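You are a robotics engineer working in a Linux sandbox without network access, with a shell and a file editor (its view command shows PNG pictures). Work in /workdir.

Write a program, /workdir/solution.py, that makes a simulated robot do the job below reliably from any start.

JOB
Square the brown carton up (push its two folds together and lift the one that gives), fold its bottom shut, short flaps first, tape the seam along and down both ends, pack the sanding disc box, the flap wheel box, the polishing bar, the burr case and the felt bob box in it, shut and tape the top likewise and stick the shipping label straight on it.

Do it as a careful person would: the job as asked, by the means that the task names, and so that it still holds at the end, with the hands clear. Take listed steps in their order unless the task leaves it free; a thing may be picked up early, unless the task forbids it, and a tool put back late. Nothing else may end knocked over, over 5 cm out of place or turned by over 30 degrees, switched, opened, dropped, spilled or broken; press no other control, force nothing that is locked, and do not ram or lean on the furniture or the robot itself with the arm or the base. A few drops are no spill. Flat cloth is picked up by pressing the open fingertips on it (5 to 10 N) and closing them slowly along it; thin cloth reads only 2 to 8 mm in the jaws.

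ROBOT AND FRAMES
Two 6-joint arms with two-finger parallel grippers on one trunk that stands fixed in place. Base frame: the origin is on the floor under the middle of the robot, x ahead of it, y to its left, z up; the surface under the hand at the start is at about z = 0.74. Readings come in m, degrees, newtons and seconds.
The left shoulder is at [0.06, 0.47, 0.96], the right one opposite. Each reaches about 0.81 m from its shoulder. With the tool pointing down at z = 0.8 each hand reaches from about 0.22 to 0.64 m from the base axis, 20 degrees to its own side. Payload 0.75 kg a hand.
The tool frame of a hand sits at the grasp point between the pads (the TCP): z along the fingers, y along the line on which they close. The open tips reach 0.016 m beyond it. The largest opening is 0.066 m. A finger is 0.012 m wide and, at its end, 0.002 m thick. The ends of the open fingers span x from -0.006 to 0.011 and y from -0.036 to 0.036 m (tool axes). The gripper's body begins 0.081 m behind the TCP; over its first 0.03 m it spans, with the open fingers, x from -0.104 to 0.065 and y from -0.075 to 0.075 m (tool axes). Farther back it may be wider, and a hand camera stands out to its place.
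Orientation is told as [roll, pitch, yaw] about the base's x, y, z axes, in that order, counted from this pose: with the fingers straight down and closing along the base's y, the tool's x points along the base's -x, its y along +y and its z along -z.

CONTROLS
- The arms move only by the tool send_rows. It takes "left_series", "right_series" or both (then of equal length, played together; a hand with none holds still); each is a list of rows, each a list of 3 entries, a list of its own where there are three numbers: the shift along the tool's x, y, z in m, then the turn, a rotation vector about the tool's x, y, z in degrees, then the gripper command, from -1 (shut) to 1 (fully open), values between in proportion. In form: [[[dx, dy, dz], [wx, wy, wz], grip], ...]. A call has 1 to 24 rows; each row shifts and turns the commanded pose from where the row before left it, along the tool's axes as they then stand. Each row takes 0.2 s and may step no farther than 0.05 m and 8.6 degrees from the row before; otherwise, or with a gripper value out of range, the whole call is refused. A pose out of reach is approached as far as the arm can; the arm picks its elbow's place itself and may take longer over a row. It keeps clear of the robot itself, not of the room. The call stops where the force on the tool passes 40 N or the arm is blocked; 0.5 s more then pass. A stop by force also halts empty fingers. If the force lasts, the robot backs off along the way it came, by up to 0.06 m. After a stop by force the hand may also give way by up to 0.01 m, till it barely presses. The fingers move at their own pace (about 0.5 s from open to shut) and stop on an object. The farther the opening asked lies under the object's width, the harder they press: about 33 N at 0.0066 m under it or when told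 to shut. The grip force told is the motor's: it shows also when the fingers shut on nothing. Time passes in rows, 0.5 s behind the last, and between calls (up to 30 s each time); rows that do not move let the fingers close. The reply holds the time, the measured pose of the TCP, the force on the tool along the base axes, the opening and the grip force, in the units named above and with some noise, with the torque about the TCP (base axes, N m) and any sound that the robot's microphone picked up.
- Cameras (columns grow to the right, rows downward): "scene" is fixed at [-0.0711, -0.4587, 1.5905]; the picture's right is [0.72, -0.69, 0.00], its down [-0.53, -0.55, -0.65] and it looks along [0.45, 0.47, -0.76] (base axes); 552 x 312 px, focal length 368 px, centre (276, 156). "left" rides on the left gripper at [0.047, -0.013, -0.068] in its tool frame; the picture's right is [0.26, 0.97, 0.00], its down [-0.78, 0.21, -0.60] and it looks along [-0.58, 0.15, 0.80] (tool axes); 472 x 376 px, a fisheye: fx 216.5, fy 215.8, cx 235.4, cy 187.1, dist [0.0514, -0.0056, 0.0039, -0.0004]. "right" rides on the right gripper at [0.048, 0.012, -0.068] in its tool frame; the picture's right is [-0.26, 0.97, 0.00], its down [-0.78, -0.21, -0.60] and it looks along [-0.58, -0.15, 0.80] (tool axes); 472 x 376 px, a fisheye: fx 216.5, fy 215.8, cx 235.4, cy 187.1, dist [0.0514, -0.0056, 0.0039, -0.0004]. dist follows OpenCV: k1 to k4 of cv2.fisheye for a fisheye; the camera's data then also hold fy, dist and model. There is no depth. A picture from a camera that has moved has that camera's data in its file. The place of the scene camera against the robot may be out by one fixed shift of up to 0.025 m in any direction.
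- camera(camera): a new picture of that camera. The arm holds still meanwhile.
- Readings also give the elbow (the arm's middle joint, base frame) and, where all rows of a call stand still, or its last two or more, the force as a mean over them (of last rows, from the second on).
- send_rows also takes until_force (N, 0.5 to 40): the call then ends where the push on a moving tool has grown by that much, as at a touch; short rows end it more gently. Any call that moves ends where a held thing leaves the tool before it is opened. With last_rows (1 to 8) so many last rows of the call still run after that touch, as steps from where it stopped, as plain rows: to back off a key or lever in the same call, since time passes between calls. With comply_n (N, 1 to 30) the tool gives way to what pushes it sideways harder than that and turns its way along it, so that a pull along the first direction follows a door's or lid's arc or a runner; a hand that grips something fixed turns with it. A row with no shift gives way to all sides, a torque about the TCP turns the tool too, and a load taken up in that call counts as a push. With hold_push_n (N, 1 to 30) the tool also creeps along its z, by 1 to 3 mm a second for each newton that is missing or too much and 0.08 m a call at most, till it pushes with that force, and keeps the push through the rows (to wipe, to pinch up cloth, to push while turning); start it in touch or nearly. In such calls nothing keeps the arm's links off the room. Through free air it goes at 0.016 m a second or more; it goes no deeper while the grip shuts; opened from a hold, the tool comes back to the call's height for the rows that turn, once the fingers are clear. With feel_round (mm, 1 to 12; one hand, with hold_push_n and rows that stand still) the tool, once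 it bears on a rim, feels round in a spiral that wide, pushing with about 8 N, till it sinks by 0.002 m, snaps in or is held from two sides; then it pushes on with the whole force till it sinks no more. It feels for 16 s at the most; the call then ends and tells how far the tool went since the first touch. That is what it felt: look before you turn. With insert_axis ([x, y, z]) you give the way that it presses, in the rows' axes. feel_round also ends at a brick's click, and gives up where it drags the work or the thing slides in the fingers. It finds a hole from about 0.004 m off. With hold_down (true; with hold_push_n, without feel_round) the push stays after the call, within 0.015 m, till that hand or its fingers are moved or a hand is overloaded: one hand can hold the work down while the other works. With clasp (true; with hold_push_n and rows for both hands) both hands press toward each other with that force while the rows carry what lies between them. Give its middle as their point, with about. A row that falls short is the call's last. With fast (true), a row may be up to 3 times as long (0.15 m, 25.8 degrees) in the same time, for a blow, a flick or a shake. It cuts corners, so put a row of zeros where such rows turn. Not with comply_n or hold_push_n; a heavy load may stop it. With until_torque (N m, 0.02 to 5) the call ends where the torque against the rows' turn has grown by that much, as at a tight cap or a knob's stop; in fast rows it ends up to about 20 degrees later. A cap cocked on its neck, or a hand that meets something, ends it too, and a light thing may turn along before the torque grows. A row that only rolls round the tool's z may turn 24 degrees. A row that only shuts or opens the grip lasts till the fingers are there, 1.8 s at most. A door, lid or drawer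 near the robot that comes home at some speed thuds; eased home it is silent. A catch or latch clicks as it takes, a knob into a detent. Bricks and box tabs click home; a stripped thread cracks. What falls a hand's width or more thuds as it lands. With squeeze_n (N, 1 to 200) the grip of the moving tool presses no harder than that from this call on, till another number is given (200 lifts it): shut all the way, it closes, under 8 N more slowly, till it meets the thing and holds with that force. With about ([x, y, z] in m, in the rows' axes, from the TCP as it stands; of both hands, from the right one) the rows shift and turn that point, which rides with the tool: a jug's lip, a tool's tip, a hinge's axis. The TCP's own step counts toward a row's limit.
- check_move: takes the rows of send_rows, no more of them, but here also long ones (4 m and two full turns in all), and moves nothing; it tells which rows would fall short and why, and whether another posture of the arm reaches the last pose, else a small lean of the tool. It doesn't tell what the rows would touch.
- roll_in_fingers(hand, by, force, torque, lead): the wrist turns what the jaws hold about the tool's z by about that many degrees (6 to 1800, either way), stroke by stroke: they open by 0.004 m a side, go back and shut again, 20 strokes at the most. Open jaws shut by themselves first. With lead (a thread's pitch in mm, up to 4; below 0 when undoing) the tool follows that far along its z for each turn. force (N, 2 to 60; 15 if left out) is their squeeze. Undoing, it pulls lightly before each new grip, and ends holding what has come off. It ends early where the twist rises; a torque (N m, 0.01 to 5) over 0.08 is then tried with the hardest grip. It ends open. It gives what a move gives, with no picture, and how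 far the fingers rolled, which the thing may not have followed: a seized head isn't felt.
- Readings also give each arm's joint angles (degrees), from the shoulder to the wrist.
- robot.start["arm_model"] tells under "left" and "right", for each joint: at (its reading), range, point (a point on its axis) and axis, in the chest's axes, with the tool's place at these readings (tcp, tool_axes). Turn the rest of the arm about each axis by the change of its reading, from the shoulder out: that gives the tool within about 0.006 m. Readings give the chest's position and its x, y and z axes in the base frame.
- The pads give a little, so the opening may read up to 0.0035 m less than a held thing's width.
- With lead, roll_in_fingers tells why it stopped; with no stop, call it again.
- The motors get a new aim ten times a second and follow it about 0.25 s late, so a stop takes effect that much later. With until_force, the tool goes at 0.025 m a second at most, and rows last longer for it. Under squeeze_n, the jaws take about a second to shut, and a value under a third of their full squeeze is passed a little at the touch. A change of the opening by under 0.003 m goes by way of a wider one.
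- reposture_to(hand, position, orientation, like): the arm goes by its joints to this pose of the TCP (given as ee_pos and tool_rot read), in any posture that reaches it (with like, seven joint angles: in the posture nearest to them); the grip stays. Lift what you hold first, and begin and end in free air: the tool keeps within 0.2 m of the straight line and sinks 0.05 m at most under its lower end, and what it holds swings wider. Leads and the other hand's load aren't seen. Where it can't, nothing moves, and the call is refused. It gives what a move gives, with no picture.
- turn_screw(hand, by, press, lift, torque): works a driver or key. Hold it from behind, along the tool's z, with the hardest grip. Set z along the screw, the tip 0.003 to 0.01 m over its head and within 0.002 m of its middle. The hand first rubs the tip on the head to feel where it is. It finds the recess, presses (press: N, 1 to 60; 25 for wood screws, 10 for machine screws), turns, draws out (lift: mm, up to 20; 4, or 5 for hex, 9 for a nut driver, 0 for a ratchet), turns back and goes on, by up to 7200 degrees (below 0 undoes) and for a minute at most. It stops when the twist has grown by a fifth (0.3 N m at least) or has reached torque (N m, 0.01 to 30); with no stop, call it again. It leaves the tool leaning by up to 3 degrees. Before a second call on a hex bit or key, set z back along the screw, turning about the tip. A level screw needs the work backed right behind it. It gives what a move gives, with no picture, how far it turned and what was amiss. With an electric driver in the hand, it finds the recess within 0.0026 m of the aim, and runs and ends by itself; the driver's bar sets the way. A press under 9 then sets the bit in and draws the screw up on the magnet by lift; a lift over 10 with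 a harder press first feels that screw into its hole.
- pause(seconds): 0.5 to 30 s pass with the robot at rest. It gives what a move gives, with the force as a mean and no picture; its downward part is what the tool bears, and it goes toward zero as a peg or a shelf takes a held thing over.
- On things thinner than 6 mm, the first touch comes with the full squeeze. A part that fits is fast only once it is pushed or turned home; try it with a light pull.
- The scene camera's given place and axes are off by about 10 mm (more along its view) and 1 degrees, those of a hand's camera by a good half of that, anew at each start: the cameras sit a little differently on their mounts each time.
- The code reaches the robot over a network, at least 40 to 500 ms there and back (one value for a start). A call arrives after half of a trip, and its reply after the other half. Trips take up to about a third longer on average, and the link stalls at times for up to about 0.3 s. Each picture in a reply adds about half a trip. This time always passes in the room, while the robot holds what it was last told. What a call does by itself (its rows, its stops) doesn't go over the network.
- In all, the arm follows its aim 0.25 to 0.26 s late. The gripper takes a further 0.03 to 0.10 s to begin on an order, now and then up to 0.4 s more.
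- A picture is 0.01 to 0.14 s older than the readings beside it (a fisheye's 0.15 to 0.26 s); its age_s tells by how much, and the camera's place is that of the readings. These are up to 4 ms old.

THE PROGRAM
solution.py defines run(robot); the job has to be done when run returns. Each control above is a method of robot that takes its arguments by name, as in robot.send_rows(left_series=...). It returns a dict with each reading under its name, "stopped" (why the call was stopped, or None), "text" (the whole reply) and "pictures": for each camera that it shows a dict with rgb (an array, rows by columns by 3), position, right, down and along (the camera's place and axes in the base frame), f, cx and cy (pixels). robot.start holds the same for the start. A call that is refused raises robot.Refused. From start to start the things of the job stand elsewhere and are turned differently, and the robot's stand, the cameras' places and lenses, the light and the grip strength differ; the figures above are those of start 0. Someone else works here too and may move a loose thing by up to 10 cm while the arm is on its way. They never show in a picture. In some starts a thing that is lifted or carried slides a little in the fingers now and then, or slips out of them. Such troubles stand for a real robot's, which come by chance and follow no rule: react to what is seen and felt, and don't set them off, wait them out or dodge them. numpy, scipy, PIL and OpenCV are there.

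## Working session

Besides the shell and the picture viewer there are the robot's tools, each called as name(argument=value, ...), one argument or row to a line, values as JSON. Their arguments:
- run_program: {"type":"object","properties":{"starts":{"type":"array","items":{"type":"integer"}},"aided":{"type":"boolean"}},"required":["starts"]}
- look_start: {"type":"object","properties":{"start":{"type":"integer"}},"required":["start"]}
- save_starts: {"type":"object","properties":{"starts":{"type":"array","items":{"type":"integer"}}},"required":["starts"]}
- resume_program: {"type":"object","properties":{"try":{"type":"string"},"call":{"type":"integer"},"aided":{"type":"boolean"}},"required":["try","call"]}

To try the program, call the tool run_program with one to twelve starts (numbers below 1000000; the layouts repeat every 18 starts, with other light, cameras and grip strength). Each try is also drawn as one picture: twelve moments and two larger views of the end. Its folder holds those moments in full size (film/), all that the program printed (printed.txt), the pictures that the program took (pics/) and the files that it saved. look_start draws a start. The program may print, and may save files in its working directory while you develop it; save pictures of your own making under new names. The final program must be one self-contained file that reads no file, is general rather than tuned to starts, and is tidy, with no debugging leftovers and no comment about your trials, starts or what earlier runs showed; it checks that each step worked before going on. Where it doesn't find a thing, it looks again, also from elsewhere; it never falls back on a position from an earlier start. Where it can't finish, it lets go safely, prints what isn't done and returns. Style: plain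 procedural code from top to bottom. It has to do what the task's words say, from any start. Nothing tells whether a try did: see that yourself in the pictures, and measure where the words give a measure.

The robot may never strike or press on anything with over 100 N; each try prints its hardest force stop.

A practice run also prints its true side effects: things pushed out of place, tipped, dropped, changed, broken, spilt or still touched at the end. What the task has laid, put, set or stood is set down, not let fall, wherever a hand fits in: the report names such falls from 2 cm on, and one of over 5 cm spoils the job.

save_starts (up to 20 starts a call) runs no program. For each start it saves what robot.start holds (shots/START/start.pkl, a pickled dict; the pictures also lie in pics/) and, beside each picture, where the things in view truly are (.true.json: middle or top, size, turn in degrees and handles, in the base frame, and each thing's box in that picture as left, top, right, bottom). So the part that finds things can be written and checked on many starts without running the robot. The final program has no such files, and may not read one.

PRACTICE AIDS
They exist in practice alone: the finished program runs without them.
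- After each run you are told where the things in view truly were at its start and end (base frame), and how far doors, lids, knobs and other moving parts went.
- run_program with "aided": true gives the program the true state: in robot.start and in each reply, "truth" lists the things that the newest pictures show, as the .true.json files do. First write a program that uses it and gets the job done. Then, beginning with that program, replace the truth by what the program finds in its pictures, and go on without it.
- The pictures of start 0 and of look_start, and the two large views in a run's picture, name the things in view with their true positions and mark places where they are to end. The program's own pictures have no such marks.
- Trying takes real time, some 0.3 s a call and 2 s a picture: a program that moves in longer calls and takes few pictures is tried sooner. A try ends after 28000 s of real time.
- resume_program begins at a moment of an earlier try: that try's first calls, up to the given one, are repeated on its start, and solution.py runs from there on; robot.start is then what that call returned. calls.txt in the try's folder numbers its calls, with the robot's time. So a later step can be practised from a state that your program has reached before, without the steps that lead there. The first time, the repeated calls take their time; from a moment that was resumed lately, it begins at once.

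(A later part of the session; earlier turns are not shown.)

```bash
cd /workdir && cat src/d_carton.py
```

```text
# ---------------------------------------------------------------- squaring up

def carton_points(box):
    """Points along the edges of the walls and flaps, in the carton's upright frame."""
    spots = grid([-1, -0.5, 0, 0.5, 1], [1], [-1, 1])
    return apply(inverse(level_frame(box)), np.vstack([apply(T, spots * half) for T, half in carton_blocks(box)]))


def crowding(points, blocks, least=0.004):
    return tightness((gaps(points[None], 0, blocks)[0] - least) / 0.012)


def squaring(opened, left_roll, right_roll, floor=0.0):
    """Raises the right fold against the left hand, then bends the tube well past square so that it stays open.

    The frame lies on the table under the left fold; opened is the angle that the short walls have at the start.
    A fold gives only if it is pushed right on its crease, so the right fingertip first feels for the table: floor.
    """
    def left(x, z, tilt, push=ZERO):
        return touch(vec(x, 0, z), pointing(0, 90 - tilt, left_roll), 0, push)

    def right(angle, x=0.0, z=0.0, tilt=15, push=ZERO, finger=1):
        fold = 2 * vec(HALF_LENGTH + HALF_WIDTH * cos(angle), 0, HALF_WIDTH * sin(angle)) + [-0.006, 0, floor + 0.004]
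        return touch(fold + [x, 0, z], pointing(180, 90 - tilt, right_roll), OPEN, push, y=-finger * sin(right_roll) * OPEN / 2)

    def tilt(angle):
        return np.interp(angle, [60, 65, 85, 98], [35, 38, 46, 50])

    def squeeze(angle, step, rows=1):
        force = np.interp(angle, [7, 12, 25, 40, 60], [16, 14, 8, 4, 2]) * EX
        return beat(step, rows, left=left(-0.006, 0, tilt(angle), force - 2 * UP), right=right(angle, push=-force))

    room, low = max(0, 0.11 * cos(opened) - 0.01), -0.0102 * (opened < 4)
    feeling = [beat(step, left=left(-0.006, z, tilt(opened), -force * UP), right=right(opened, 0.014, low + z, push=-force * UP))
               for z, step, force in ((0.09, 0, 0), (0.013, 0.015, 0), (0, 0.003, 2))]
    lifting = [beat(0.003, right=right(opened, 0.011)), beat(0.003, right=right(opened)), squeeze(opened, 0.004, 4),
               *(squeeze(angle, 0.002 + angle / 5000) for angle in (7, 12, 25) if angle > opened)]
    bending = [*(squeeze(angle, 0.01) for angle in (40, 50, 60) if angle > opened),
               beat(0.003, left=left(-0.006, 0.008, tilt(opened) + 2, 2 * EX)),
               *(beat(0.012, left=left(room - 0.006, 0.01, tilt(angle), 2 * EX), right=right(angle, room, z, push=-2 * EX))
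                 for angle, z in ((65, -0.003), (85, -0.007), (98, -0.012)) if angle > opened),
               beat(0.003, right=right(98, room, -0.018, 10, -2 * EX)),
               beat(left=left(room - 0.09, 0.04, 50)), beat(left=left(room - 0.2, 0.15, 40)),
               *(beat(0.008, right=right(angle, room - 0.065, 0.001, 0, -force * UP, -1))
                 for angle, force in ((110, 5), (120, 5), (130, 6), (136, 8)))]
    leaving = [beat(0.01, right=right(angle, room - 0.06, z, 0, finger=-1))
               for angle, z in ((130, 0.004), (115, 0.006), (100, 0.011), (90, 0.036))]
    return feeling, lifting, bending, leaving


def dragging(start, goal, style):
    """Two fingertips press on the flat carton and draw it along."""
    def finger(side, share, z, force):
        hand = HANDS[side > 0]
        along, across, elevation = style[3:] if side > 0 else style[:3]
        point = apply(placed(*(start + (goal - start) * share)), vec(side * along, across, z))
        return touch(point, pointing(bearing(hand, point), elevation), 0, -force * UP, x=0.0085)

    return [both(finger, 0, 0.08, 0), both(finger, 0, 0.025, 0, step=0.015), both(finger, 0, 0.007, 0, step=0.004),
            both(finger, 0, 0.006, 5, rows=2), both(finger, 0.5, 0.006, 5, step=0.006), both(finger, 1, 0.006, 5, step=0.006),
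            both(finger, 1, 0.02, 0, step=0.005), both(finger, 1, 0.08, 0)]


def open_carton():
    """Squares the carton up, or first draws it to where both folds can be got at."""
    box, blocks, opened = S.box, blocks_but('carton'), 90 - S.box[SHEAR]
    rolls = [(a, b) for a in (90, -90) for b in (90, -90)]
    traces = [trace(sum(squaring(opened, *roll)[:3], [])) for roll in rolls]
    swept = grid(np.linspace(-0.185, 0.185, 15), np.linspace(-0.124, 0.124, 11), [0.025])

    def fold_frame(x):
        return placed(*x[:3]) @ shifted(-HALF_LENGTH - HALF_WIDTH * cos(opened), x[3], 0)

    def cost(x):
        return (strain(traces[int(x[4])], blocks, fold_frame(x)) + crowding(apply(placed(*x[:3]), swept), blocks, 0)
                + tightness(vec(x[0] - S.edge - 0.06) / 0.02) + 5 * abs(x[3]) + norm((x[:3] - box[:3]) * [4, 4, 0.01]))

    def scripts(floor=0.0):
        return [set_at(fold_frame(here), part) for part in squaring(opened, *rolls[int(here[4])], floor)]

    def span():
        return norm((measured('right') - measured('left'))[:2, 3])

    x = np.r_[box[:3], 0, 0]
    here, here_cost = best_figures(cost, x, x - [0, 0, 0, 0.025, 0], x + [0, 0, 0, 0.025, 3.99], 4)
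    if opened < 8 and here_cost > 2.5 + 14 * S.drags:
        there, there_cost = best_figures(cost, here, [0.3, -0.08, -115, -0.025, 0], [0.56, 0.16, -65, 0.025, 3.99], 35)
        if there_cost < here_cost - 0.5:
            style, _ = best_figures(lambda y: strain(trace(dragging(box[:3], there[:3], y)), blocks) + norm(y[1::3]) * 8,
                                    [0.1, 0, 80] * 2, [0.07, -0.03, 65] * 2, [0.14, 0.03, 85] * 2, 6)
            S.drags += 1
            return work(dragging(box[:3], there[:3], style), changed(box, slice(3), there[:3]))
    go_to_start(sum(scripts(), []))
    if review([take_view(hand) for hand in HANDS]):
        return
    middle = apply(placed(*box[:3]), 0.025 * cos(opened) * EX)
    work(scripts()[0], changed(box, [0, 1, SHEAR], [middle[0], middle[1], 0]), sum(scripts()[1:], []))
    _, lifting, bending, leaving = scripts(np.clip(lag_of('right')[2] - 0.0015, -0.003, 0.003))
    perform(lifting[:1])
    learn_lag(['right'], 1)
    perform(lifting[1:3])
    before = span()
    perform(lifting[2:])
    if opened < 8 and before - span() < 0.009:
        perform(lifting[::-1])
        raise Trouble('the folds do not give')
    perform(bending)
    wait(20 if opened < 60 else 10)
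    perform(leaving)


# ---------------------------------------------------------------- turning and shifting the carton

def tipped(box):
    """The carton after a quarter turn that takes its top away from the robot."""
    upper, lower = (np.full(4, 90.0 * (box[end].mean() > 45)) for end in (UPPER, LOWER))
    return np.r_[box[:3], 0, upper, lower, 0] if box[ROLL] else np.r_[box[:3], 0, lower, upper, 90]


def carton_way(box, goal):
    """The poses through which the carton's upright frame is taken to the goal: first along the bench, then over."""
    before, after = (level_frame(b)[2, 3] - TABLE for b in (box, goal))
    way = [placed(*(box + (goal - box) * t)[:3], TABLE + before) for t in np.linspace(0, 1, 2 + int(abs(goal[2] - box[2]) / 10))]
    return way + [placed(*goal[:3], TABLE + before * cos(tip) + after * sin(tip)) @ turned(EX, -tip)
                  for tip in range(15, 91, 15) if box[ROLL] != goal[ROLL]]


def clasping(way, lift, force, style):
    """Both hands press on the end walls and take the carton along its way."""
    up = way[-1][2, :3]

    def hand(side, T, rise, gap, push):
        cone, lean = style[2:4] if side > 0 else style[:2]
        axes = turned(EX, atan(-up[1], up[2]) / 2 - lean) @ pointing(90 + 90 * side, cone)
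        pose = touch(side * (HALF_LENGTH + BOARD + gap) * EX + style[4] * up, axes, x=-0.0035).pose
        return act(shifted(0, 0, rise) @ T @ pose, 0.05, -side * push * T[:3, 0])

    return [both(hand, way[0], 0.07, 0.028, 0), both(hand, way[0], 0, 0.014, 0, step=0.018), both(hand, way[0], 0, 0, 0, step=0.004),
            both(hand, way[0], 0, -0.002, force, rows=3), *(both(hand, T, lift, -0.002, force, step=0.01, rows=2) for T in way),
            both(hand, way[-1], -0.001, -0.002, force, step=0.003), both(hand, way[-1], 0, 0.008, 0, step=0.003),
            both(hand, way[-1], 0.07, 0.028, 0, step=0.018)]


def job(*scripts, **loads):
    """Ways to do one piece of work on the carton, and what the hands carry meanwhile."""
    return SimpleNamespace(ways=[trace(script) for script in scripts], loads=loads)


def strains(task, station):
    return [strain(traces, blocks_but('carton'), station, task.loads) for traces in task.ways]


def move_carton(goal, jobs):
    """Brings the carton, shaped like goal, to the place that suits the next jobs best."""
    box, blocks, points = S.box, blocks_but('carton'), carton_points(S.box)
    tipping = box[ROLL] != goal[ROLL]
    lift, force = (0.012, 5) if tipping else (0.002, 7) if S.packed else (0.008, 5)
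    walls = carton_blocks(box)

    def cost(x):
        way = carton_way(box, changed(goal, slice(3), x[:3]))
        script = clasping(way, lift, force, x[3:])
        hands = np.vstack([apply(a.pose, HAND_BODY) for a in script[2].acts.values()])
        return (strain(trace(script), blocks) + crowding(hands, walls, 0)
                + crowding(np.vstack([apply(T, points) for T in way[1:]]), blocks) + tightness(vec(x[0] - S.edge - 0.055) / 0.03)
                + sum(min(strains(task, placed(*x[:3], way[-1][2, 3]))) for task in jobs))

    x = [*box[:3], 42, 0, 42, 0, 0.008]
    for good in (3, 5, UNFIT, UNFIT):
        x, least = best_figures(cost, x, [0.32, -0.1, -110, 30, -40, 30, -40, 0], [0.52, 0.14, -15, 65, 30, 65, 30, 0.016], 35)
        if least < good:
            break
    if least > 3 * UNFIT:
        raise Trouble('there is no place for the carton at which the work can go on')
    goal = changed(goal, [0, 1, 2, SHEAR], [*x[:3], 0])
    work(clasping(carton_way(box, goal), lift, force, x[3:]), goal)


def tip_carton(*jobs):
    goal = tipped(S.box)
    work_until(lambda: S.box[ROLL] == goal[ROLL], move_carton, goal, jobs)


def shift_carton(*jobs):
    def worst():
        return max(min(strains(task, level_frame(S.box))) for task in jobs)

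    if worst() > 3:
        work_until(lambda: worst() < 2 * UNFIT, lambda: move_carton(S.box, jobs))


# ---------------------------------------------------------------- flaps

def on_flap(wall, angle, radius, off=0.003):
    """A spot on an upper flap, off outside its inner face, and the direction that folds the flap in."""
    T = wall_frames(0)[wall] @ shifted(0, 0, SHORT_HINGE if wall < 2 else LONG_HINGE) @ turned(EX, angle)
    return apply(T, vec(0, off, radius)), -T[:3, 1]


def short_folding():
    """Both short flaps are bent far in, as they spring back."""
    def hand(side, angle, elevation, radius, force):
        spot, inward = on_flap(int(side < 0), angle, radius)
        return touch(spot, pointing(90 + 90 * side, elevation), 0.045, force * inward, x=-0.0035 if angle < elevation else 0.0085)

    stages = [(0, 30, 0.046, 0), (20, 33, 0.046, 3), (45, 35, 0.04, 4), (70, 35, 0.038, 4), (90, 38, 0.034, 5),
              (105, 46, 0.03, 6), (118, 52, 0.028, 7), (131, 53, 0.028, 8)]
    return ([both(hand, -40, 30, 0.07, 0), both(hand, -20, 30, 0.046, 0, step=0.01), *(both(hand, *s, step=0.004) for s in stages)],
            [both(hand, 90, 50, 0.032, 0, step=0.005), both(hand, 45, 45, 0.05, 0, step=0.01), both(hand, -30, 40, 0.1, 0)])


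def spreading():
    """Both long flaps are bent outward, to let the hands in."""
    def hand(side, angle, radius, force):
        spot, inward = on_flap(2 + (side > 0), angle, radius, -0.003)
        return touch(spot, turned(EX, side * (angle + 20) * 0.3) @ pointing(90 + 90 * side, 60), 0, -force * inward, x=0.0085)

    return ([both(hand, 8, 0.11, 0), both(hand, 15, 0.058, 0, step=0.012),
             *(both(hand, angle, 0.058, 4, step=0.005) for angle in (-10, -30, -55, -78))],
            [both(hand, angle, radius, 0, step=0.012) for angle, radius in ((-50, 0.058), (-20, 0.06), (-5, 0.12))])


def long_folding(lean, skew, near_done=False, far_done=False):
    """The left fingers spread between the short flaps and take them down, while the right hand folds the near long flap.

    The right hand then straddles the carton's edge, so that the carton cannot slide when the left folds the far one.
    """
    def wedge(x, z, opening=0.04):
        return touch(vec(x, 0.027, z), pointing(90, 90), opening)

    def near(angle, force=0, off=ZERO):
        spot, inward = on_flap(3, angle, max(0.046, 0.054 - angle / 4000))
        return touch(spot + off, pointing(90, 48, -90) @ turned(EY, lean), OPEN, force * inward, y=-0.034)

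    def far(angle, force=0, off=ZERO):
        spot, inward = on_flap(2, angle, 0.056)
        return touch(spot + off, turned(EX, -10) @ pointing(skew, 25 + angle / 6), 0, force * inward, x=0.0085)

    beside = near(0, 0, vec(0, -0.065, -0.01))
    wedging = [beat(left=wedge(-0.14, 0.1), right=beside), beat(0.02, left=wedge(0, 0.075)), beat(0.006, left=wedge(0, 0.048)),
               beat(rows=5, left=wedge(0, 0.048, 0.061)), beat(0.004, left=wedge(0, 0.034, 0.061))]
    leaving = [beat(rows=3, left=wedge(0, 0.034)), beat(0.012, left=wedge(0, 0.08)), beat(left=wedge(-0.13, 0.12))]
    nearer = [*(beat(0.005, right=near(angle, 4)) for angle in (0, 20, 45, 70, 90)), beat(rows=2, right=near(90, 10))]
    farther = [beat(left=far(0, 0, vec(-0.05, 0.06, 0.05))), beat(0.02, left=far(0, 0, vec(0, 0.06, -0.012))),
               *(beat(0.005, left=far(angle, 4)) for angle in (0, 20, 45, 70, 90)), beat(rows=2, left=far(90, 8))]
    if near_done or far_done:
        folding = [beat(right=beside, **farther[0].acts), farther[1], *(nearer + farther[2:] if near_done else farther[2:] + nearer)]
    else:
        folding = wedging + nearer + leaving + farther
    return folding, [beat(0.008, left=far(60), right=near(60)),
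                     beat(0.02, left=far(30, 0, vec(0, 0.03, 0.04)), right=near(30, 0, vec(0, -0.04, 0.04)))]


SHORT_FOLDING, SPREADING = [short_folding()], [spreading()]


def long_foldings(*done):
    return [long_folding(0, 0, *done), long_folding(-25, 15, *done)]


def folding_job(ways):
    return job(*(folding for folding, _ in ways))


def bend(ways, seconds, flaps, angle):
    """Plays the easiest of some folding scripts on the carton and holds its end, so that the creases set."""
    shift_carton(folding_job(ways))
    scripts = ways[np.argmin(strains(folding_job(ways), level_frame(S.box)))]
    folding, leaving = (set_at(level_frame(S.box), script) for script in scripts)
    work(folding, changed(S.box, flaps, angle), leaving)
    wait(seconds)
    perform(leaving)


def fold_short_flaps():
    work_until(lambda: S.box[SHORT].min() > 55, bend, SHORT_FOLDING, 12, SHORT, 81)


def spread_long_flaps():
    work_until(lambda: S.box[LONG].max() < -22, bend, SPREADING, 0.5, LONG, -37)


def fold_long_flaps():
    work_until(lambda: S.box[LONG].min() > 42, lambda: bend(long_foldings(*S.box[LONG][::-1] > 30), 12, LONG, 55))
```

```bash
cd /workdir && cat src/e_tape.py src/f_pack.py src/g_label.py
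```

```text
# ---------------------------------------------------------------- taping

ROLLER = vec(0.105, -0.061, 0)                  # in the gun's frame, whose origin is the middle of the roll
DROOP = 47.5                                    # the gun sags in the fingers until its handle meets the hand


def gun_hold(along=0.0, droop=DROOP):
    """The tool's pose in the gun's frame."""
    return shifted(vec(along - 0.087, -0.0275, -0.006) - vec(0.0045, 0.0015, 0.005) * droop / DROOP) @ pointing(0, 90 - droop, 180)


def gun_load(hold):
    rim = [vec(0.053 * cos(a), 0.053 * sin(a), z) for a in range(0, 360, 45) for z in (-0.029, 0.026)]
    points = np.vstack([rim, ROLLER + grid([0.01], [-0.012, 0.012], [-0.03, 0.026]), grid([-0.19], [-0.027], [-0.017, 0.014])])
    return load_of(apply(inverse(hold), points), 4.5, apply(inverse(hold), vec(-0.015, -0.01, 0)), apply(inverse(hold), ROLLER))


def taping(hold):
    """The roller runs up the +x end, along the seam and down the other end, while the left hand keeps the flaps down.

    On top the gun stays upright, as it would twist in the fingers if it pressed aslant.
    """
    def gun(x, z, lead, along=0.0, down=0.0):
        pose = shifted(x, -0.001, z) @ turned(EX, 90) @ turned(UP, lead - 90) @ shifted(-ROLLER)
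        return act(pose @ hold, 0, vec(along, 0, -down))

    def astride(x, z, force=0):
        return touch(vec(x, 0, LID + z), pointing(-25, 65), OPEN, -force * UP, x=0.0085)

    def aside(x, y, z, force=0):
        return touch(vec(x, y, LID + z), pointing(-90, 35), 0.04, -force * UP, x=0.0085)

    end, top = HALF_LENGTH + BOARD + 0.012, LID + 0.012
    return [beat(left=astride(-0.07, 0.08), right=gun(end + 0.03, 0.035, -2)),
            beat(0.01, left=astride(-0.07, 0.06), right=gun(end + 0.015, 0.012, -6)),
            beat(0.006, left=astride(-0.07, 0, 8)), beat(0.005, left=astride(-0.07, 0, 12), right=gun(end, 0.01, -6, -2)),
            beat(rows=4, right=gun(end, 0.012, -8, -7.5)), beat(0.005, right=gun(end, 0.046, -8, -7.5)),
            beat(0.005, right=gun(0.088, top + 0.01, -2)), beat(rows=5, right=gun(0.088, top - 0.002, 0, down=7)),
            beat(0.005, right=gun(0.04, top - 0.002, 4, down=7)),
            beat(0.005, left=astride(-0.07, 0.02)), beat(left=astride(-0.11, 0.03)), beat(left=aside(-0.08, 0.07, 0.04)),
            beat(0.02, left=aside(-0.03, 0.058, 0.02)), beat(0.005, left=aside(-0.03, 0.058, -0.002, 12)),
            beat(0.005, right=gun(-0.102, top - 0.002, 10, down=7)), beat(rows=5, right=gun(-0.114, top + 0.002, 20)),
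            beat(0.012, right=gun(-end - 0.006, top - 0.004, 50)), beat(0.008, right=gun(-end - 0.005, 0.036, 62)),
            beat(rows=6, right=gun(-end, 0.034, 62, 8)), beat(0.004, right=gun(-end, 0.004, 62, 8)),
            beat(rows=5, right=gun(-end - 0.003, 0.004, 58)), beat(0.01, right=gun(-end - 0.025, 0.02, 40)),
            beat(0.02, right=gun(-end - 0.05, 0.11, 10)), beat(0.006, left=aside(-0.03, 0.058, 0.015)),
            beat(left=aside(-0.03, 0.11, 0.06))]


def hover_over(it, hand, plan):
    """Brings the hand over a thing and looks again, as it may have been moved. Returns plan() for where it lies now."""
    for _ in range(3):
        go_to_start(plan()[0])
        before = S.pose[it.name]
        pose, score = refine(it, np.r_[before[:2, 3], yaw_of(before)], [take_view(hand)])
        if score:
            note_place(it, pose)
            return plan()
        find(it, hand)
    raise Trouble('the %s does not stay where it was seen' % it.name)


def over_gun(lean, angle, z, opening=0.0):
    """The hand on the handle, or z above it, when the gun stands on its roller at that angle."""
    return act(S.pose[GUN.name] @ shifted(0.192 * (1 - cos(angle)), 0, 0.192 * sin(angle) + z) @ gun_hold(0, lean), opening)


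def gun_picking():
    """Scripts to come down on the gun's handle and to lift it, with the hand leaning as suits the arm best."""
    def scripts(lean):
        return ([beat(step, right=over_gun(lean, 0, z, opening)) for z, opening, step in ((0.11, OPEN, 0.02), (0.045, 0.05, 0.015), (0, 0.05, 0.01))],
                [*(beat(0.009, right=over_gun(lean, angle, 0)) for angle in np.linspace(0, DROOP - lean, 5)),
                 beat(0.012, right=over_gun(lean, DROOP - lean, 0.015)), beat(0.012, right=over_gun(lean, DROOP - lean, 0.055))])

    return scripts(min((0, 10, 20, 30), key=lambda lean: strain(trace(sum(scripts(lean), [])), blocks_but(GUN.name)) + lean / 200))


def put_gun_back():
    """Sets the roller down first and lets the gun turn in a light grip until it lies."""
    reaching, lifting = gun_picking()
    carry_out(lifting[:-3:-1])
    set_jaws('right', 0, squeeze_n=12)
    perform(lifting[-3::-1])
    S.load['right'] = load_of()
    set_jaws('right', 0.05, squeeze_n=200)
    note_place(GUN, S.pose[GUN.name])
    perform(reaching[1::-1])


def take_gun():
    """Picks the gun up and returns how it sits in the hand."""
    find(GUN, 'right')
    reaching, lifting = hover_over(GUN, 'right', gun_picking)
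    carry_out(reaching, lifting)
    if not 0.012 < set_jaws('right', 0, squeeze_n=16) < 0.026:
        set_jaws('right', 0.05, squeeze_n=200)
        raise Trouble('the fingers have missed the handle of the tape gun')
    perform(lifting[:4])
    S.load['right'] = gun_load(gun_hold())
    del S.blocks[GUN.name]
    perform(lifting[4:])
    set_jaws('right', 0, squeeze_n=200)

    def shape(x):
        return moved(measured('right') @ inverse(gun_hold(*x)), GUN.shape)

    x = guess = vec(0, DROOP)
    rest('left')
    go_to_start([beat(right=act(shifted(0.42, -0.12, 1.2) @ pointing(5, DROOP, 180)))])
    views = look(shape(x)[0][0][:3, 3], ['left'], 10, 0.22)
    proofs = [evidence(GUN, views[0], shape(x)[0][0][:3, 3], 0.15)]
    x, _ = best_figures(lambda y: -support(shape(y), proofs), x, [-0.02, 0], [0.02, 90], 8)
    x = fit_edges(GUN, shape, x, guess, vec(0.002, 3), views, (5, 3, 2))
    if abs(x[1] - guess[1]) > 10 or agreement(GUN, shape(x), views)[0] < 0.7:
        put_gun_back()
        raise Trouble('the tape gun does not sit in the hand as it should')
    return gun_hold(*x)


def lay_tape():
    shift_carton(job(taping(gun_hold()), right=gun_load(gun_hold())))
    hold = insist(take_gun)
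    try:
        work(set_at(level_frame(S.box), taping(hold)), changed(S.box, UPPER, 90))
    except Trouble:
        back_off()
    rest('left')
    insist(put_gun_back)


def is_taped():
    """Whether both long flaps lie flat, with tape all along the seam and down both ends."""
    if S.box[LONG].min() < 78:
        return False
    spots = [(vec(x, 0, LID), UP) for x in np.linspace(-0.09, 0.09, 7)]
    spots += [(vec(side * (HALF_LENGTH + BOARD), 0, z), side * EX) for side in (-1, 1) for z in (0.018, 0.032)]
    views = S.views
    for turn in (60, 75, 35, None):
        spots = [spot for spot in spots if max(tape_contrast(view, *spot) for view in views) < 0.12]
        if not spots or turn is None:
            return not spots
        spot = spots[-1][0]
        hand = HANDS[int(spot[0] > 0)]
        views = look(apply(level_frame(S.box), spot), [hand], 42, 0.22, turn - 60 * (hand == 'left'))


def tape_seam():
    work_until(is_taped, lay_tape)


def tape_contrast(view, spot, normal):
    """How much more orange the carton is on both sides of the seam at this spot than farther out."""
    T = level_frame(S.box)
    across = vec(sin(S.box[SHEAR]), cos(S.box[SHEAR]), 0)
    pixels = project(view, apply(T, spot + vec(-0.009, 0.009, -0.056, -0.046, 0.046, 0.056)[:, None] * across))
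    on_card = np.isin(sample(view.kind, pixels), [CARD, ORANGE])
    if not on_card[:2].all() or on_card.sum() < 4 or unit(apply(inverse(T), view.pose[:3, 3]) - spot) @ normal < 0.15:
        return 0
    warm = tints(np.stack([sample(view.rgb[..., c], pixels[on_card], 1) for c in range(3)], -1))[0]
    return warm[:2].min() - np.median(warm[2:])


# ---------------------------------------------------------------- packing

PITCHES = range(-24, 43, 6)


def item_hold(it, pitch):
    """The tool's pose in an item's frame: across its width, leaning along its length."""
    depth = min(0.009, it.size[2] - 0.016)
    return shifted(0, 0, it.size[2] / 2 - depth) @ pointing(0, 90 - pitch) @ shifted(-0.0025, 0, -0.007)


def picking(it, hand, pitch, turn):
    T, wide = S.pose[it.name] @ turned(UP, turn) @ item_hold(it, pitch), min(OPEN, it.size[1] + 0.018)
    return [beat(step, **{hand: act(T @ shifted(0, 0, -back), opening)})
            for back, opening, step in ((0.08, OPEN, 0.03), (0.04, wide, 0.012), (0, wide, 0.008))]


def placing(it, hand, pitch, turn, roll, mirror):
    """Sets an item down on its inner edge, with the hand leaning toward the carton's middle."""
    x, y = it.slot * mirror
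    half = np.sign(y) * it.size[1] / 2
    T = (level_frame(S.box) @ shifted(x, y - half, 0.001 - SHORT_HINGE) @ turned(EX, np.sign(y) * roll)
         @ shifted(0, half, it.size[2] / 2) @ turned(UP, turn) @ item_hold(it, pitch))
    inward = level_frame(S.box)[:3, :3] @ vec(-0.1 * x, -0.15 * y, 0)
    ways = [(inward + 0.19 * UP, 0, 0), (inward + 0.055 * UP, 0, 0.018), (0.04 * UP, 0, 0.007), (ZERO, 0, 0.005),
            (0.03 * UP + inward, it.size[1] + 0.007, 0.005), (inward + 0.17 * UP, it.size[1] + 0.007, 0.025)]
    return [beat(step, **{hand: act(shifted(way) @ T, opening)}) for way, opening, step in ways]


def hand_for(it):
    return 'left' if S.pose[it.name][1, 3] > 0 else 'right'


def packing_plan(it, mirror):
    """The best scripts to pick an item up and to set it in its slot, the hand's pitch on it, and their strain."""
    hand = hand_for(it)
    walls = [(T @ shifted(0, 0.02, 0), half + [0, 0.02, 0]) for k, (T, half) in enumerate(carton_blocks(S.box)) if k % 3 < 2]
    around, within = blocks_but(it.name), walls + [b for name in S.packed for b in S.blocks[name]]
    turns = range(0, 360, 90 if it.size[0] == it.size[1] else 180)

    def best(scripts, blocks):
        return min(((strain(trace(script), blocks), script) for script in scripts), key=lambda tried: tried[0])

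    plans = []
    for pitch in PITCHES:
        pick = best([picking(it, hand, pitch, turn) for turn in turns], around)
        place = best([placing(it, hand, pitch, turn, roll, mirror) for turn in (0, 180) for roll in (15, 21)], within)
        plans.append((pick[1], place[1], pitch, pick[0] + place[0]))
    return min(plans, key=lambda plan: plan[3])


def in_carton(it, hand):
    """Looks into the carton, and notes the item as packed if it lies there."""
    T = level_frame(S.box)
    view, = look(T[:3, 3], [hand], 80, 0.27)
    places = apply(inverse(T), on_level(view, np.argwhere(np.isin(view.kind, it.colours))[:, ::-1], TABLE + 0.008 + it.size[2]))
    places = places[(np.abs(places[:, :2]) < [HALF_LENGTH, HALF_WIDTH]).all(1)]
    if len(places) < 200:
        return False
    note_place(it, T @ shifted(np.median(places, axis=0) - it.size[2] / 2 * UP))
    S.packed.append(it.name)
    return True


def pack_item(it, mirror):
    hand = hand_for(it)
    rest(OTHER[hand])
    pick, place, pitch, _ = hover_over(it, hand, lambda: packing_plan(it, mirror))
    carry_out(pick)
    if abs(set_jaws(hand, 0, squeeze_n=20) + 0.002 - it.size[1]) > 0.005:
        set_jaws(hand, OPEN)
        raise Trouble('the fingers have missed the %s' % it.name)
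    S.load[hand] = load_of(apply(inverse(item_hold(it, pitch)), corners_of(it.shape)), 1)
    del S.blocks[it.name]
    try:
        perform([beat(0.015, **{hand: act(shifted(0, 0, 0.07) @ meant(hand))})])
        carry_out(place[:4])
    finally:
        S.load[hand] = load_of()
    set_jaws(hand, it.size[1] + 0.007, squeeze_n=200)
    perform(place[4:])
    if not in_carton(it, hand):
        raise Trouble('the %s is not in the carton' % it.name)


def reaching_in():
    """Stands for the packing when a place for the carton is chosen: each hand upright over its middle."""
    return [job([beat(**{hand: touch(vec(0, 0, z), pointing(90 + 90 * SIDE[hand], 90))}) for z in (-0.03, 0.15)]) for hand in HANDS]


def pack():
    mirror = min(CORNERS[::2, :2], key=lambda signs: sum(packing_plan(it, signs)[3] for it in ITEMS))
    for it in ITEMS:
        insist(pack_item, it, mirror)
        see_carton()
    for it in ITEMS:
        del S.blocks[it.name]


# ---------------------------------------------------------------- the label

LABEL_PLACE = shifted(0, HALF_WIDTH / 2, LID)


def pinch(style, x, z, opening=0.0):
    """The left hand on the label's free end, moved by x and z in the label's frame."""
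    skew, pitch, roll = style
    return touch(vec(x - 0.032, 0, z), pointing(skew, pitch, math.copysign(90, roll)), opening)


def peeling(style):
    return [beat(left=pinch(style, -0.05, 0.03, 0.026)), beat(0.01, left=pinch(style, -0.028, 0, 0.026)),
            beat(0.006, left=pinch(style, 0, 0, 0.026)), beat(rows=5, left=pinch(style, 0, 0)),
            beat(0.004, left=pinch(style, -0.014, 0.01)), beat(0.005, left=pinch(style, -0.034, 0.03)),
            beat(0.01, left=pinch(style, -0.06, 0.09))]


def sticking(style):
    """The right hand pins the label down while the left lets go, and then dabs it on all along."""
    def finger(x, z, force=0):
        return touch(vec(x, 0, z), pointing(107, 55), 0, -force * UP, x=0.0085)

    script = [beat(left=pinch(style, 0.008, 0.07), right=finger(0.06, 0.09)), beat(0.01, left=pinch(style, 0.008, 0.045)),
              beat(0.005, left=pinch(style, 0, 0.009), right=finger(0.025, 0.04)), beat(0.006, right=finger(0.025, 0)),
              beat(rows=3, right=finger(0.025, -0.001, 6)), beat(rows=4, left=pinch(style, 0, 0.011, 0.01)),
              beat(0.004, left=pinch(style, -0.03, 0.011, 0.01)), beat(left=pinch(style, -0.08, 0.07, 0.01))]
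    for x in (0.025, 0.039, 0.012, 0, -0.013, -0.026, -0.039):
        script += [beat(0.015, right=finger(x, 0.012)), beat(0.005, right=finger(x, -0.001)),
                   beat(rows=3, right=finger(x, -0.001, 7)), beat(0.005, right=finger(x, 0.012))]
    return script + [beat(right=finger(0, 0.07))]


def stick_label():
    rest('right')
    source, place = find(LABEL, 'left'), level_frame(S.box) @ LABEL_PLACE

    def cost(x):
        return (strain(trace(peeling(x)), blocks_but(LABEL.name), source)
                + strain(trace(sticking(x)[:8]), blocks_but('carton'), place) + abs(x[0]) / 25 + abs(x[1] - 22) / 15)

    style, _ = best_figures(cost, [0, 22, 1], [-30, 20, -1], [30, 36, 1], 12)
    carry_out(set_at(source, peeling(style)))
    go_to_start(set_at(place, sticking(style)))
    look(place[:3, 3] + 0.05 * UP, ['right'], 55, 0.22)
    carry_out(set_at(place, sticking(style)))
    see_carton()
    look(place[:3, 3], ['right'], 70, 0.22)


# ---------------------------------------------------------------- the job

def square_up():
    S.drags = 0
    work_until(lambda: abs(S.box[SHEAR]) < 15, open_carton, tries=6)


def turn_over():
    tip_carton()
    tip_carton(folding_job(SPREADING), folding_job(SHORT_FOLDING), folding_job(long_foldings()), *reaching_in())


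STEPS = [('finding the things', survey),
         ('squaring the carton up', square_up),
         ('turning it bottom up', lambda: tip_carton(folding_job(SHORT_FOLDING), folding_job(long_foldings()))),
         ('folding the short bottom flaps', fold_short_flaps),
         ('folding the long bottom flaps', fold_long_flaps),
         ('taping the bottom', tape_seam),
         ('turning it top up', turn_over),
         ('spreading the top flaps', spread_long_flaps),
         ('packing the five things', pack),
         ('folding the short top flaps', fold_short_flaps),
         ('folding the long top flaps', fold_long_flaps),
         ('taping the top', tape_seam),
         ('sticking the label on', stick_label)]


def finish():
    rest(*HANDS)


def run(robot):
    begin(robot)
    S.packed = []
    for k, (_, step) in enumerate(STEPS):
        try:
            step()
        except (Trouble, robot.Refused) as trouble:
            print('Stopped, as %s. Not done: %s.' % (trouble, ', '.join(name for name, _ in STEPS[k:])))
            break
    finish()
```

```bash
cd /workdir && cat dev/harness.py mk.py s.sh dev/rv.py dev/mock.py dev/lg.py; ls runs | tail -20
```

```text
# ================= dev harness
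import pickle, base64, zlib, time, traceback
np.set_printoptions(precision=3, suppress=True, linewidth=220)
LOG, TRUTH, OUTF, N = [], {}, [], [CALL0]
def say(*a):
    if not OUTF: OUTF.append(open('out.txt', 'w'))
    OUTF[0].write('%d t%d ' % (N[0], S.last.get('t', 0)) + ' '.join(map(str, a)) + '\n'); OUTF[0].flush()
class Tap:
    def __init__(s, robot): s.r = robot; s.start = robot.start; s.Refused = robot.Refused
    def __getattr__(s, name):
        def call(**k):
            r = getattr(s.r, name)(**k); N[0] += 1
            d = {a: b for a, b in r.items() if a not in ('pictures', 'text')}
            d['pictures'] = {c: {a: b for a, b in p.items() if a != 'rgb'} for c, p in r.get('pictures', {}).items()}
            TRUTH.update({t['name']: dict(t, call=N[0]) for t in r.get('truth', [])})
            who = [f.name for f in traceback.extract_stack()]
            LOG.append((name, dict({a: dict(getattr(S, a)) for a in ('q', 'aim', 'way', 'bias', 'push', 'opening')}, call=N[0], who=who[who.index('run'):]), d))
            if r.get('stopped') or 'out of reach' in r.get('text', ''): say('STOP', r.get('stopped'), r['text'][:160].replace('\n', ' '))
            if r.get('heard'): say('heard', r['heard'])
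            return r
        return call
def true_box():
    T = {n[13:]: t for n, t in TRUTH.items() if n.startswith('brown carton')}
    if '' not in T or 'back wall' not in T: return ''
    old = lambda t: '?' * (t['call'] < N[0] - 2)
    c = (np.array(T['']['centre']) + T['back wall']['centre']) / 2
    ax = max((t for n, t in T.items() if n.endswith('flap') and n[0] in 'fb'), key=lambda t: t['call'])['axis']
    w = max((T[n] for n in T if n.endswith('wall')), key=lambda t: t['call'])
    s = '(%.1f %.1f %.0f)%s yaw %.1f tilt %s wall %s%s' % (*(c * 1000), old(T['']) or old(T['back wall']), wrap(atan(ax[1], ax[0]) + 70, 180) - 70, T[''].get('tilt'), 180 - w['now'] if 'back' in w['name'] else w['now'], old(w))
    for end in ('bottom', 'top'):
        s += ' ' + end[0] + '[' + ' '.join('%d%s' % (T[n]['now'], old(T[n])) if n in T else '-' for n in ['%s %s flap' % (k, end) for k in ('right', 'left', 'back', 'front')]) + ']'
    return s
def show_box(b): return '(%.1f %.1f) yaw %.1f wall %.0f up%s low%s roll %d' % (b[0] * 1000, b[1] * 1000, b[2], 90 - b[3], b[UPPER].round().astype(int), b[LOWER].round().astype(int), b[ROLL])
def save_state():
    d = {k: v for k, v in vars(S).items() if k not in ('robot', 'views')}; d['last'] = {k: v for k, v in S.last.items() if k != 'pictures'}
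    open('state_%d.pkl' % N[0], 'wb').write(zlib.compress(pickle.dumps(d)))
def caller(): return [f.name for f in traceback.extract_stack() if f.name not in ('work', 'carry_out', 'insist', 'caller', 'wrapped', '<lambda>', 'after_perform', 'perform')][-1]
def after(name, hook):
    f = globals()[name]
    def wrapped(*a, **k):
        t = time.process_time(); r = f(*a, **k); S.cpu = time.process_time() - t; hook(r, *a); return r
    globals()[name] = wrapped
def snap(*cams):
    for c in cams or ['scene']: S.robot.camera(camera=c)
def hands_text(hands): return ' '.join('%s err%s F%s w%.1f' % (h[0], ((measured(h) - meant(h))[:3, 3] * 1000).round().astype(int), np.round(S.last[h + '_ft_force']).astype(int), S.last[h + '_grip_width'] * 1000) for h in hands)
def gun_text():
    g = TRUTH.get('red tape gun')
    if not g or g['call'] < N[0] or not S.load['right'].weight > 2: return ''
    M = shifted(getattr(S, 'common', ZERO)) @ measured('right'); G = M @ inverse(gun_hold()); d = unit(np.subtract(g['centre'], g['handles'][0]))
    z = unit(G[:3, 2] - d * (G[:3, 2] @ d)); x = turned(z, -10.2)[:3, :3] @ d; y = np.cross(z, x); roller = g['centre'] + .1405 * x - .0505 * y
    B = inverse(shifted(getattr(S, 'common', ZERO)) @ level_frame(S.box)); xb, zb, xg = B[:3, :3] @ x, B[:3, :3] @ z, G[:3, :3].T @ x
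    A = shifted(getattr(S, 'common', ZERO)) @ tool_pose(S.aim['right'] + S.errors['right'][:6], S.base['right']) @ inverse(gun_hold())
    mm = lambda p: (p * 1000).round().astype(int)
    return 'roller%s meas%s aim%s lead %.0f tilt %d droop%+.1f pry%+.1f c%s M%s' % (mm(apply(B, roller)), mm(apply(B @ G, ROLLER)), mm(apply(B @ A, ROLLER)), atan(xb[0], -xb[2]), 90 - g.get('tilt', 0),
        atan(-xg[2], xg[0]), atan(xg[1], xg[0]), mm(apply(inverse(G), np.array(g['centre'])) - [-.0355, -.0105, 0]), (G[:3, :3].T @ S.last['right_ft_torque']).round(1))
def after_perform(r, script, *a):
    say('  ', caller(), hands_text(sorted({h for b in script for h in b.acts})), '|', true_box() if len(script) > 1 else '', gun_text())
    if len(script) > 2 and S.step in SNAP: snap()
def after_note(r, it, pose):
    t = TRUTH.get(it.name)
    if t:
        P = placed(*t['centre'][:2], t['yaw'] + 90 * (it is LABEL), t['centre'][2]) @ shifted(vec(.0355, .0105, 0) * (it is GUN))
    say('   place', it.name, pose[:3, 3], round(yaw_of(pose)), *(['err', ((pose - P)[:3, 3] * 1000).round(1), round(wrap(yaw_of(pose) - yaw_of(P), 90), 1), 'tilt', t.get('tilt')] if t else []))
after('perform', after_perform); after('note_place', after_note)
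def note_common():
    T = [TRUTH.get(n) for n in ('brown carton', 'brown carton back wall')]
    if all(t and t['call'] > N[0] - 3 for t in T) and abs(S.box[SHEAR]) < 20: S.common = np.r_[((np.array(T[0]['centre']) + T[1]['centre']) / 2)[:2] - S.box[:2], 0]
after('see_carton', lambda r, *a: (note_common(), say(' SEEN', show_box(S.box), 'cpu %.0f' % S.cpu), TRUTH and say(' TRUE', true_box()), save_state()))
after('calibrate', lambda r: say(' errors', *[S.errors[h][:6].round(1) for h in HANDS], 'bias', *[S.bias[h].round(2) for h in HANDS], '\n SEEN', show_box(S.box), '\n TRUE', true_box()))
after('agreement', lambda r, it, *a: it is CARTON and S.step and say('   agreement %.2f %.2f' % r))
_trouble_init = Trouble.__init__
def _noted(self, *a): _trouble_init(self, *a); say('TROUBLE', *a, [f.name for f in traceback.extract_stack() if f.name != 'wrapped'][-6:-1])
Trouble.__init__ = _noted
def run(robot):
    if RESUME:
        vars(S).update(pickle.loads(zlib.decompress(base64.b64decode(RESUME)))); S.robot = Tap(robot)
    else:
        S.step = 0; S.last = robot.start; begin(Tap(robot)); S.packed = []
    result = 'ok'
    try:
        if 'experiment' in globals(): experiment()
        else:
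            for S.step in range(S.step if FIRST is None else FIRST, min(LAST + 1, len(STEPS))):
                save_state(); say('STEP', S.step, STEPS[S.step][0]); STEPS[S.step][1]()
            S.step += 1; save_state()
            if LAST >= len(STEPS): finish()
    except Trouble as e: result = 'FAILED in %d: %s' % (S.step, e)
    except Exception: result = 'CRASH in %d' % S.step; say(traceback.format_exc()[-1200:])
    say('END', result, 'cpu', round(time.process_time())); print(result)
    pickle.dump(LOG, open('log.pkl', 'wb'))
#!/usr/bin/env python3
"""mk.py final | mk.py [last=N] [first=N] [snap=1,2] [@run_start:call] [extra.py]"""
import sys,glob,base64
src=''.join(open(f).read() for f in sorted(glob.glob('/workdir/src/[a-w]_*.py')))
A=sys.argv[1:]
if A!=['final']:
    o=dict(a.split('=') for a in A if '=' in a); R=None; call=0
    for a in A:
        if a[0]=='@':
            r,call=a[1:].split(':'); n,s=r.split('_'); d='%03d_start%s'%(int(n),s)
            R=base64.b64encode(open('/workdir/runs/%s/state_%s.pkl'%(d,call),'rb').read()); print('resume',d,call)
    src+='\nRESUME=%r\nCALL0=%s\nLAST=%s\nFIRST=%s\nSNAP=[%s]\n'%(R,call,o.get('last',99),o.get('first'),o.get('snap',''))
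    src+=open('/workdir/dev/harness.py').read()
    for a in A:
        if a.endswith('.py'): src+='\n'+open(a).read()
compile(src,'s','exec'); open('/workdir/solution.py','w').write(src); print(len(src.splitlines()),'lines')
#!/bin/bash
# s.sh RUN [first step] [egrep pattern]
date +%T; for d in runs/$(printf %03d $1)_*; do echo "=== $d"; sed -n "/STEP ${2:-0} /,\$p" $d/out.txt | egrep "${3:-STEP|SEEN|TRUE|TROUBLE|STOP|END|heard|Error}" | cut -c1-${4:-150}; done
# replay helpers: load('48_13', call) -> state + log;  view_at(call) -> view as take_view gives it; draw(view, blocks)
import sys; _A=sys.argv[1:]; sys.argv=['x']; __name__='m'
exec(open('/workdir/dev/lg.py').read())
def load(r,call):
    global D,LG,PIC
    D=rundir(r); n=state(D,call); LG={st['call']:(name,st,rep) for name,st,rep in pickle.load(open(D+'/log.pkl','rb'))}
    files=[f for f in sorted(glob.glob(D+'/pics/*.png'),key=lambda f:int(f.split('/')[-1].split('_')[0])) if '/000_' not in f]
    cams=[c for c in LG if LG[c][0]=='camera']; PIC=dict(zip(cams[::-1],files[::-1])); at(call); return n
def at(call):
    for c in LG:
        if c<=call:
            _,st,r=LG[c]; N[0]=c; TRUTH.update({t['name']:dict(t,call=c) for t in r.get('truth',[])})
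            if 'left_joint angles' in r: S.last=r
            S.q,S.aim=st['q'],st['aim']
def view_at(call):
    at(call); hand,p=next(iter(LG[call][2]['pictures'].items())); assert hand in PIC[call],(hand,PIC[call])
    S.robot=SimpleNamespace(camera=lambda camera:{'pictures':{hand:dict(p,rgb=cv2.imread(PIC[call])[...,::-1])}}); return take_view(hand)
def cams(who,first=0): return [c for c in PIC if c>=first and who in LG[c][1]['who'] and 'scene' not in PIC[c]]
PAL=np.array([[0,0,0],[100,120,150],[128,128,128],[255,255,255],[180,140,90],[255,128,0],[255,255,0],[255,0,0],[0,200,0],[0,0,255],[60,0,60]],np.uint8)
def draw(view,blocks=(),sc=2,kind=False,pts=(),box=None):
    im=cv2.resize(PAL[view.kind] if kind else view.rgb.clip(0,255).astype(np.uint8),None,fx=sc,fy=sc,interpolation=cv2.INTER_NEAREST if kind else cv2.INTER_CUBIC)
    P=([*silhouette(blocks,view,.003)[2]] if len(blocks) else [])+([*project(view,np.array(pts))] if len(pts) else [])
    for p in P: cv2.circle(im,tuple(((p+.5)*sc).astype(int).tolist()),1,(0,255,0),-1)
    if box:
        c=np.clip((np.mean(P,0)*sc).astype(int),box,np.array(im.shape[1::-1])-box); im=im[c[1]-box:c[1]+box,c[0]-box:c[0]+box]
    return im[::-1,::-1,::-1]
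def sheet(ims,cols):
    ims=list(ims)+[ims[0]*0]*(-len(ims)%cols); cv2.imwrite('/workdir/view/a.png',np.vstack([np.hstack(ims[i:i+cols]) for i in range(0,len(ims),cols)]))
for a in _A: exec(open(a).read() if a.endswith('.py') else a)
# kinematic mock with perception replaced by truth/expectation.  usage: mock.py starts... [-n last_step] [-v]
import os
os.environ['OMP_NUM_THREADS']=os.environ['OPENBLAS_NUM_THREADS']='1'
import sys,pickle,json,time,glob,numpy as np,traceback
np.set_printoptions(precision=3,suppress=True,linewidth=200)
for f in sorted(glob.glob('/workdir/src/[a-w]_*.py')): exec(compile(open(f).read(),f,'exec'))
exec(open('/workdir/dev/explain.py').read())
LAY=pickle.load(open('/workdir/dev/layouts.pkl','rb')); OUT=[]
def say(*a): OUT.append(' '.join(map(str,a)))
class R:
    t=0; Refused=KeyboardInterrupt; pics=0
    def rep(s):
        r=dict(s.start,stopped=None,text='t:',t=round(s.t,1))
        for h in HANDS:
            r[h+'_joint angles']=np.insert(S.q[h]*JOINT_SIGN[h],2,0)
            near=min(ITEMS+[GUN],key=lambda it:norm(apply(S.pose[it.name],-.09*EX*(it is GUN))-meant(h)[:3,3])); r[h+'_grip_width']=S.opening[h] or (.018 if near is GUN else near.size[1])
            if len(S.load[h].points): r[h+'_grip_width']=S.last[h+'_grip_width']
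        return r
    def send_rows(s,left_series=(),right_series=(),**k):
        for r in [*left_series,*right_series]: assert norm(np.array(r[0]))<=.05 and norm(np.array(r[1]))<=8.6 and abs(r[2])<=1,r
        s.t+=.8+.2*len(left_series or right_series); return s.rep()
    def pause(s,seconds): s.t+=seconds; return s.rep()
def take_view(h): S.robot.pics+=1
def see_carton(*a): look(level_frame(S.box)[:3,3],HANDS,42,.34); believe(S.box)
def locate(it,views): return S.pose[it.name]
def reposture(h,q): S.q[h]=q; S.aim[h]=aim_for(h,q,ZERO); S.robot.t+=2; return True
def refine(it,x,views): return S.pose[it.name],1
evidence=lambda *a:0; support=lambda *a:0; fit_edges=lambda it,sh,x,g,*a:g; agreement=lambda *a:(1,1)
def in_carton(it,hand):
    look(level_frame(S.box)[:3,3],[hand],80,.27); note_place(it,level_frame(S.box)@shifted(*(it.slot*S.mirror),it.size[2]/2-.044)); S.packed.append(it.name); return True
_pi=pack_item
def pack_item(it,mirror): S.mirror=mirror; p=packing_plan(it,mirror); VERB and say('  ',it.name,mirror,p[2:]); _pi(it,mirror)
def back_off(): say('  TROUBLE',traceback.format_exc().split('\n')[-2])
_co=carry_out
def carry_out(script,later=()):
    who=[f.name for f in traceback.extract_stack() if f.name not in('work','carry_out','insist')][-1]
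    m=explain(trace([*script,*later]),blocks_but('carton',*[it.name for it in ITEMS if who=='pack_item'],*[GUN.name]*('gun' in who),*['label']*('label' in who)),S.load)
    if VERB or m[0][0]<.12: say('  ',who,' '.join('%s=%.2f'%(n,v) for v,n in m[:4] if v<(.8 if VERB else .3)))
    _co(script,later)
def one(s):
    OUT.clear(); t0=time.time(); r=R(); r.start=pickle.load(open(f'/workdir/shots/{s}/start.pkl','rb')); begin(r); S.packed=[]; L=LAY[s]
    del S.blocks['unseen']; S.edge=L['edge']; S.blocks['leaflet']=L['leaflet']
    for it in [GUN,LABEL]+ITEMS: note_place(it,L[it.name])
    believe(changed(FLAT,slice(3),L['flat'])); S.blocks['wall']=[wall_at(L.get('wall',.62))]; rest(*HANDS); say('== %d'%s,L['flat'],'edge',round(S.edge,2))
    for name,step in STEPS[1:LAST+1]:
        t=time.time(); b=S.box
        try: step()
        except Exception: say(traceback.format_exc()[-700:]); break
        if VERB or (b[:3]!=S.box[:3]).any(): say(' ',name,S.box[:3],'sim',round(r.t),'cpu',round(time.time()-t))
    say(' total sim',round(r.t),'pics',r.pics,'cpu',round(time.time()-t0)); print('\n'.join(OUT),flush=True)
A=sys.argv[1:]; VERB='-v' in A; LAST=99
if '-n' in A: LAST=int(A.pop(A.index('-n')+1))
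if __name__=='__main__':
    from multiprocessing import Pool
    Pool(2).map(one,[int(a) for a in A if a.isdigit()],1)
# lg.py run_start first last : per-call hand state + true box
import sys; A=sys.argv[1:]
exec(open('/workdir/dev/ds.py').read().replace("if os.path.exists('/workdir/view/a.png'): os.remove('/workdir/view/a.png')",''))
for f in sorted(glob.glob('/workdir/src/[a-w]_*.py')): exec(compile(open(f).read(),f,'exec'))
CALL0=0; SNAP=[]; H=open('/workdir/dev/harness.py').read(); exec(H[:H.index("after('perform'")])
def rundir(r): n,s=r.split('_'); return '/workdir/runs/%03d_start%s'%(int(n),s)
def state(d,call):
    n=max(c for c in (int(f.split('_')[-1][:-4]) for f in glob.glob(d+'/state_*')) if c<=call)
    vars(S).update(pickle.loads(zlib.decompress(open(d+'/state_%d.pkl'%n,'rb').read()))); return n
if __name__=='__main__':
    d=rundir(A[0]); n0=state(d,int(A[1]))
    for name,st,r in pickle.load(open(d+'/log.pkl','rb')):
        N[0]=st['call']; TRUTH.update({t['name']:dict(t,call=N[0]) for t in r.get('truth',[])})
        if N[0]==n0 and 'common' not in vars(S): S.common=np.r_[((np.array(TRUTH['brown carton']['centre'])+TRUTH['brown carton back wall']['centre'])/2)[:2]-S.box[:2],0]
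        if 'g' in A: S.load['right']=gun_load(gun_hold())
        if int(A[1])<=N[0]<=int(A[2]) and 't' in r:
            S.last=r; S.q=st['q']; S.aim=st['aim']; print(N[0],r['t'],[w for w in st['who'] if w not in('wrapped','call','play','perform','work','carry_out')][-1],*([gun_text(),np.round(r['right_ft_force']),r['right_grip_width']] if 'g' in A else [hands_text(HANDS),'|',true_box()]),r.get('heard') or '')
043_start6
043_start7
043_start8
043_start9
044_start0
044_start13
044_start5
045_start13
046_start0
046_start13
046_start2
046_start5
047_start2
048_start0
048_start13
048_start2
048_start5
049_start0
050_start0
051_start0
```

resume_program(
  try="051_start0",
  call=236,
  aided=true,
)

```text
start 0: the program ran to its end; ended at 1530 s after 305 calls; force stops 0; side effects: none; picture: runs/052_start0/film.png
truly, at the start (base frame, m): brown carton middle [0.416, 0.069, 0.742], turned -78.0 degrees; sanding disc box middle [0.366, 0.286, 0.759], turned 85.0 degrees; brown carton inside top [0.375, 0.06, 0.818], turned -78.0 degrees; flap wheel box middle [0.613, 0.482, 0.758], turned -36.0 degrees; polishing bar middle [0.442, 0.352, 0.753], turned -75.0 degrees; burr case middle [0.424, -0.353, 0.751], turned 5.0 degrees; felt bob box middle [0.446, -0.469, 0.757], turned 173.0 degrees; shipping label middle [0.572, 0.32, 0.815], turned -108.0 degrees; brown carton back bottom flap middle [0.363, -0.095, 0.751], turned to 0.0 degrees (shut 90.0, open 0.0); brown carton back wall middle [0.448, -0.077, 0.751], turned to 178.0 degrees (shut 90.0, open 0.0); brown carton front bottom flap middle [0.332, 0.051, 0.742], turned to 0.0 degrees (shut 90.0, open 0.0); brown carton left bottom flap middle [0.328, 0.086, 0.748], turned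 to 0.0 degrees (shut 90.0, open 0.0); brown carton back top flap middle [0.532, -0.06, 0.751], turned to 0.0 degrees (shut 90.0, open 0.0); brown carton left wall middle [0.409, 0.104, 0.748], turned to 2.0 degrees (shut 90.0, open 0.0); brown carton left top flap middle [0.49, 0.121, 0.748], turned to 0.0 degrees (shut 90.0, open 0.0); red tape gun middle [0.59, -0.223, 0.769], turned 0.0 degrees
truly, at the end (base frame, m): brown carton middle [0.475, 0.012, 0.79], turned -34.0 degrees; shipping label middle [0.454, -0.021, 0.84], turned -125.0 degrees; label feeder middle [0.608, 0.308, 0.777], turned -108.0 degrees; brown carton back wall middle [0.391, -0.116, 0.79], turned to 90.7 degrees (shut 90.0, open 0.0); brown carton back top flap middle [0.412, -0.085, 0.838], turned to 90.1 degrees (shut 90.0, open 0.0); brown carton right top flap middle [0.494, -0.094, 0.834], turned to 90.0 degrees (shut 90.0, open 0.0); red tape gun middle [0.604, -0.231, 0.769], turned -4.0 degrees; brown carton right wall middle [0.526, -0.115, 0.79], turned to 89.3 degrees (shut 90.0, open 0.0)
truly, parts that move: brown carton back bottom flap turns from 90 (shut) to 0 (open) degrees: 0 at the start, 0 to 90.3 on the way, 90.1 at the end; brown carton back wall turns from 90 (shut) to 0 (open) degrees: 178 at the start, 90.5 to 178 on the way, 90.7 at the end; brown carton front bottom flap turns from 90 (shut) to 0 (open) degrees: 0 at the start, 0 to 90.3 on the way, 90 at the end; brown carton left bottom flap turns from 90 (shut) to 0 (open) degrees: 0 at the start, 0 to 90.1 on the way, 89.7 at the end; brown carton back top flap turns from 90 (shut) to 0 (open) degrees: 0 at the start, -81.2 to 90.3 on the way, 90.1 at the end; brown carton left wall turns from 90 (shut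) to 0 (open) degrees: 2 at the start, 2 to 89.5 on the way, 89.3 at the end; brown carton left top flap turns from 90 (shut) to 0 (open) degrees: 0 at the start, 0 to 131.1 on the way, 90 at the end; brown carton right bottom flap turns from 90 (shut) to 0 (open) degrees: 87.5 at the start, 87.5 to 90.1 on the way, 89.7 at the end
ok
```

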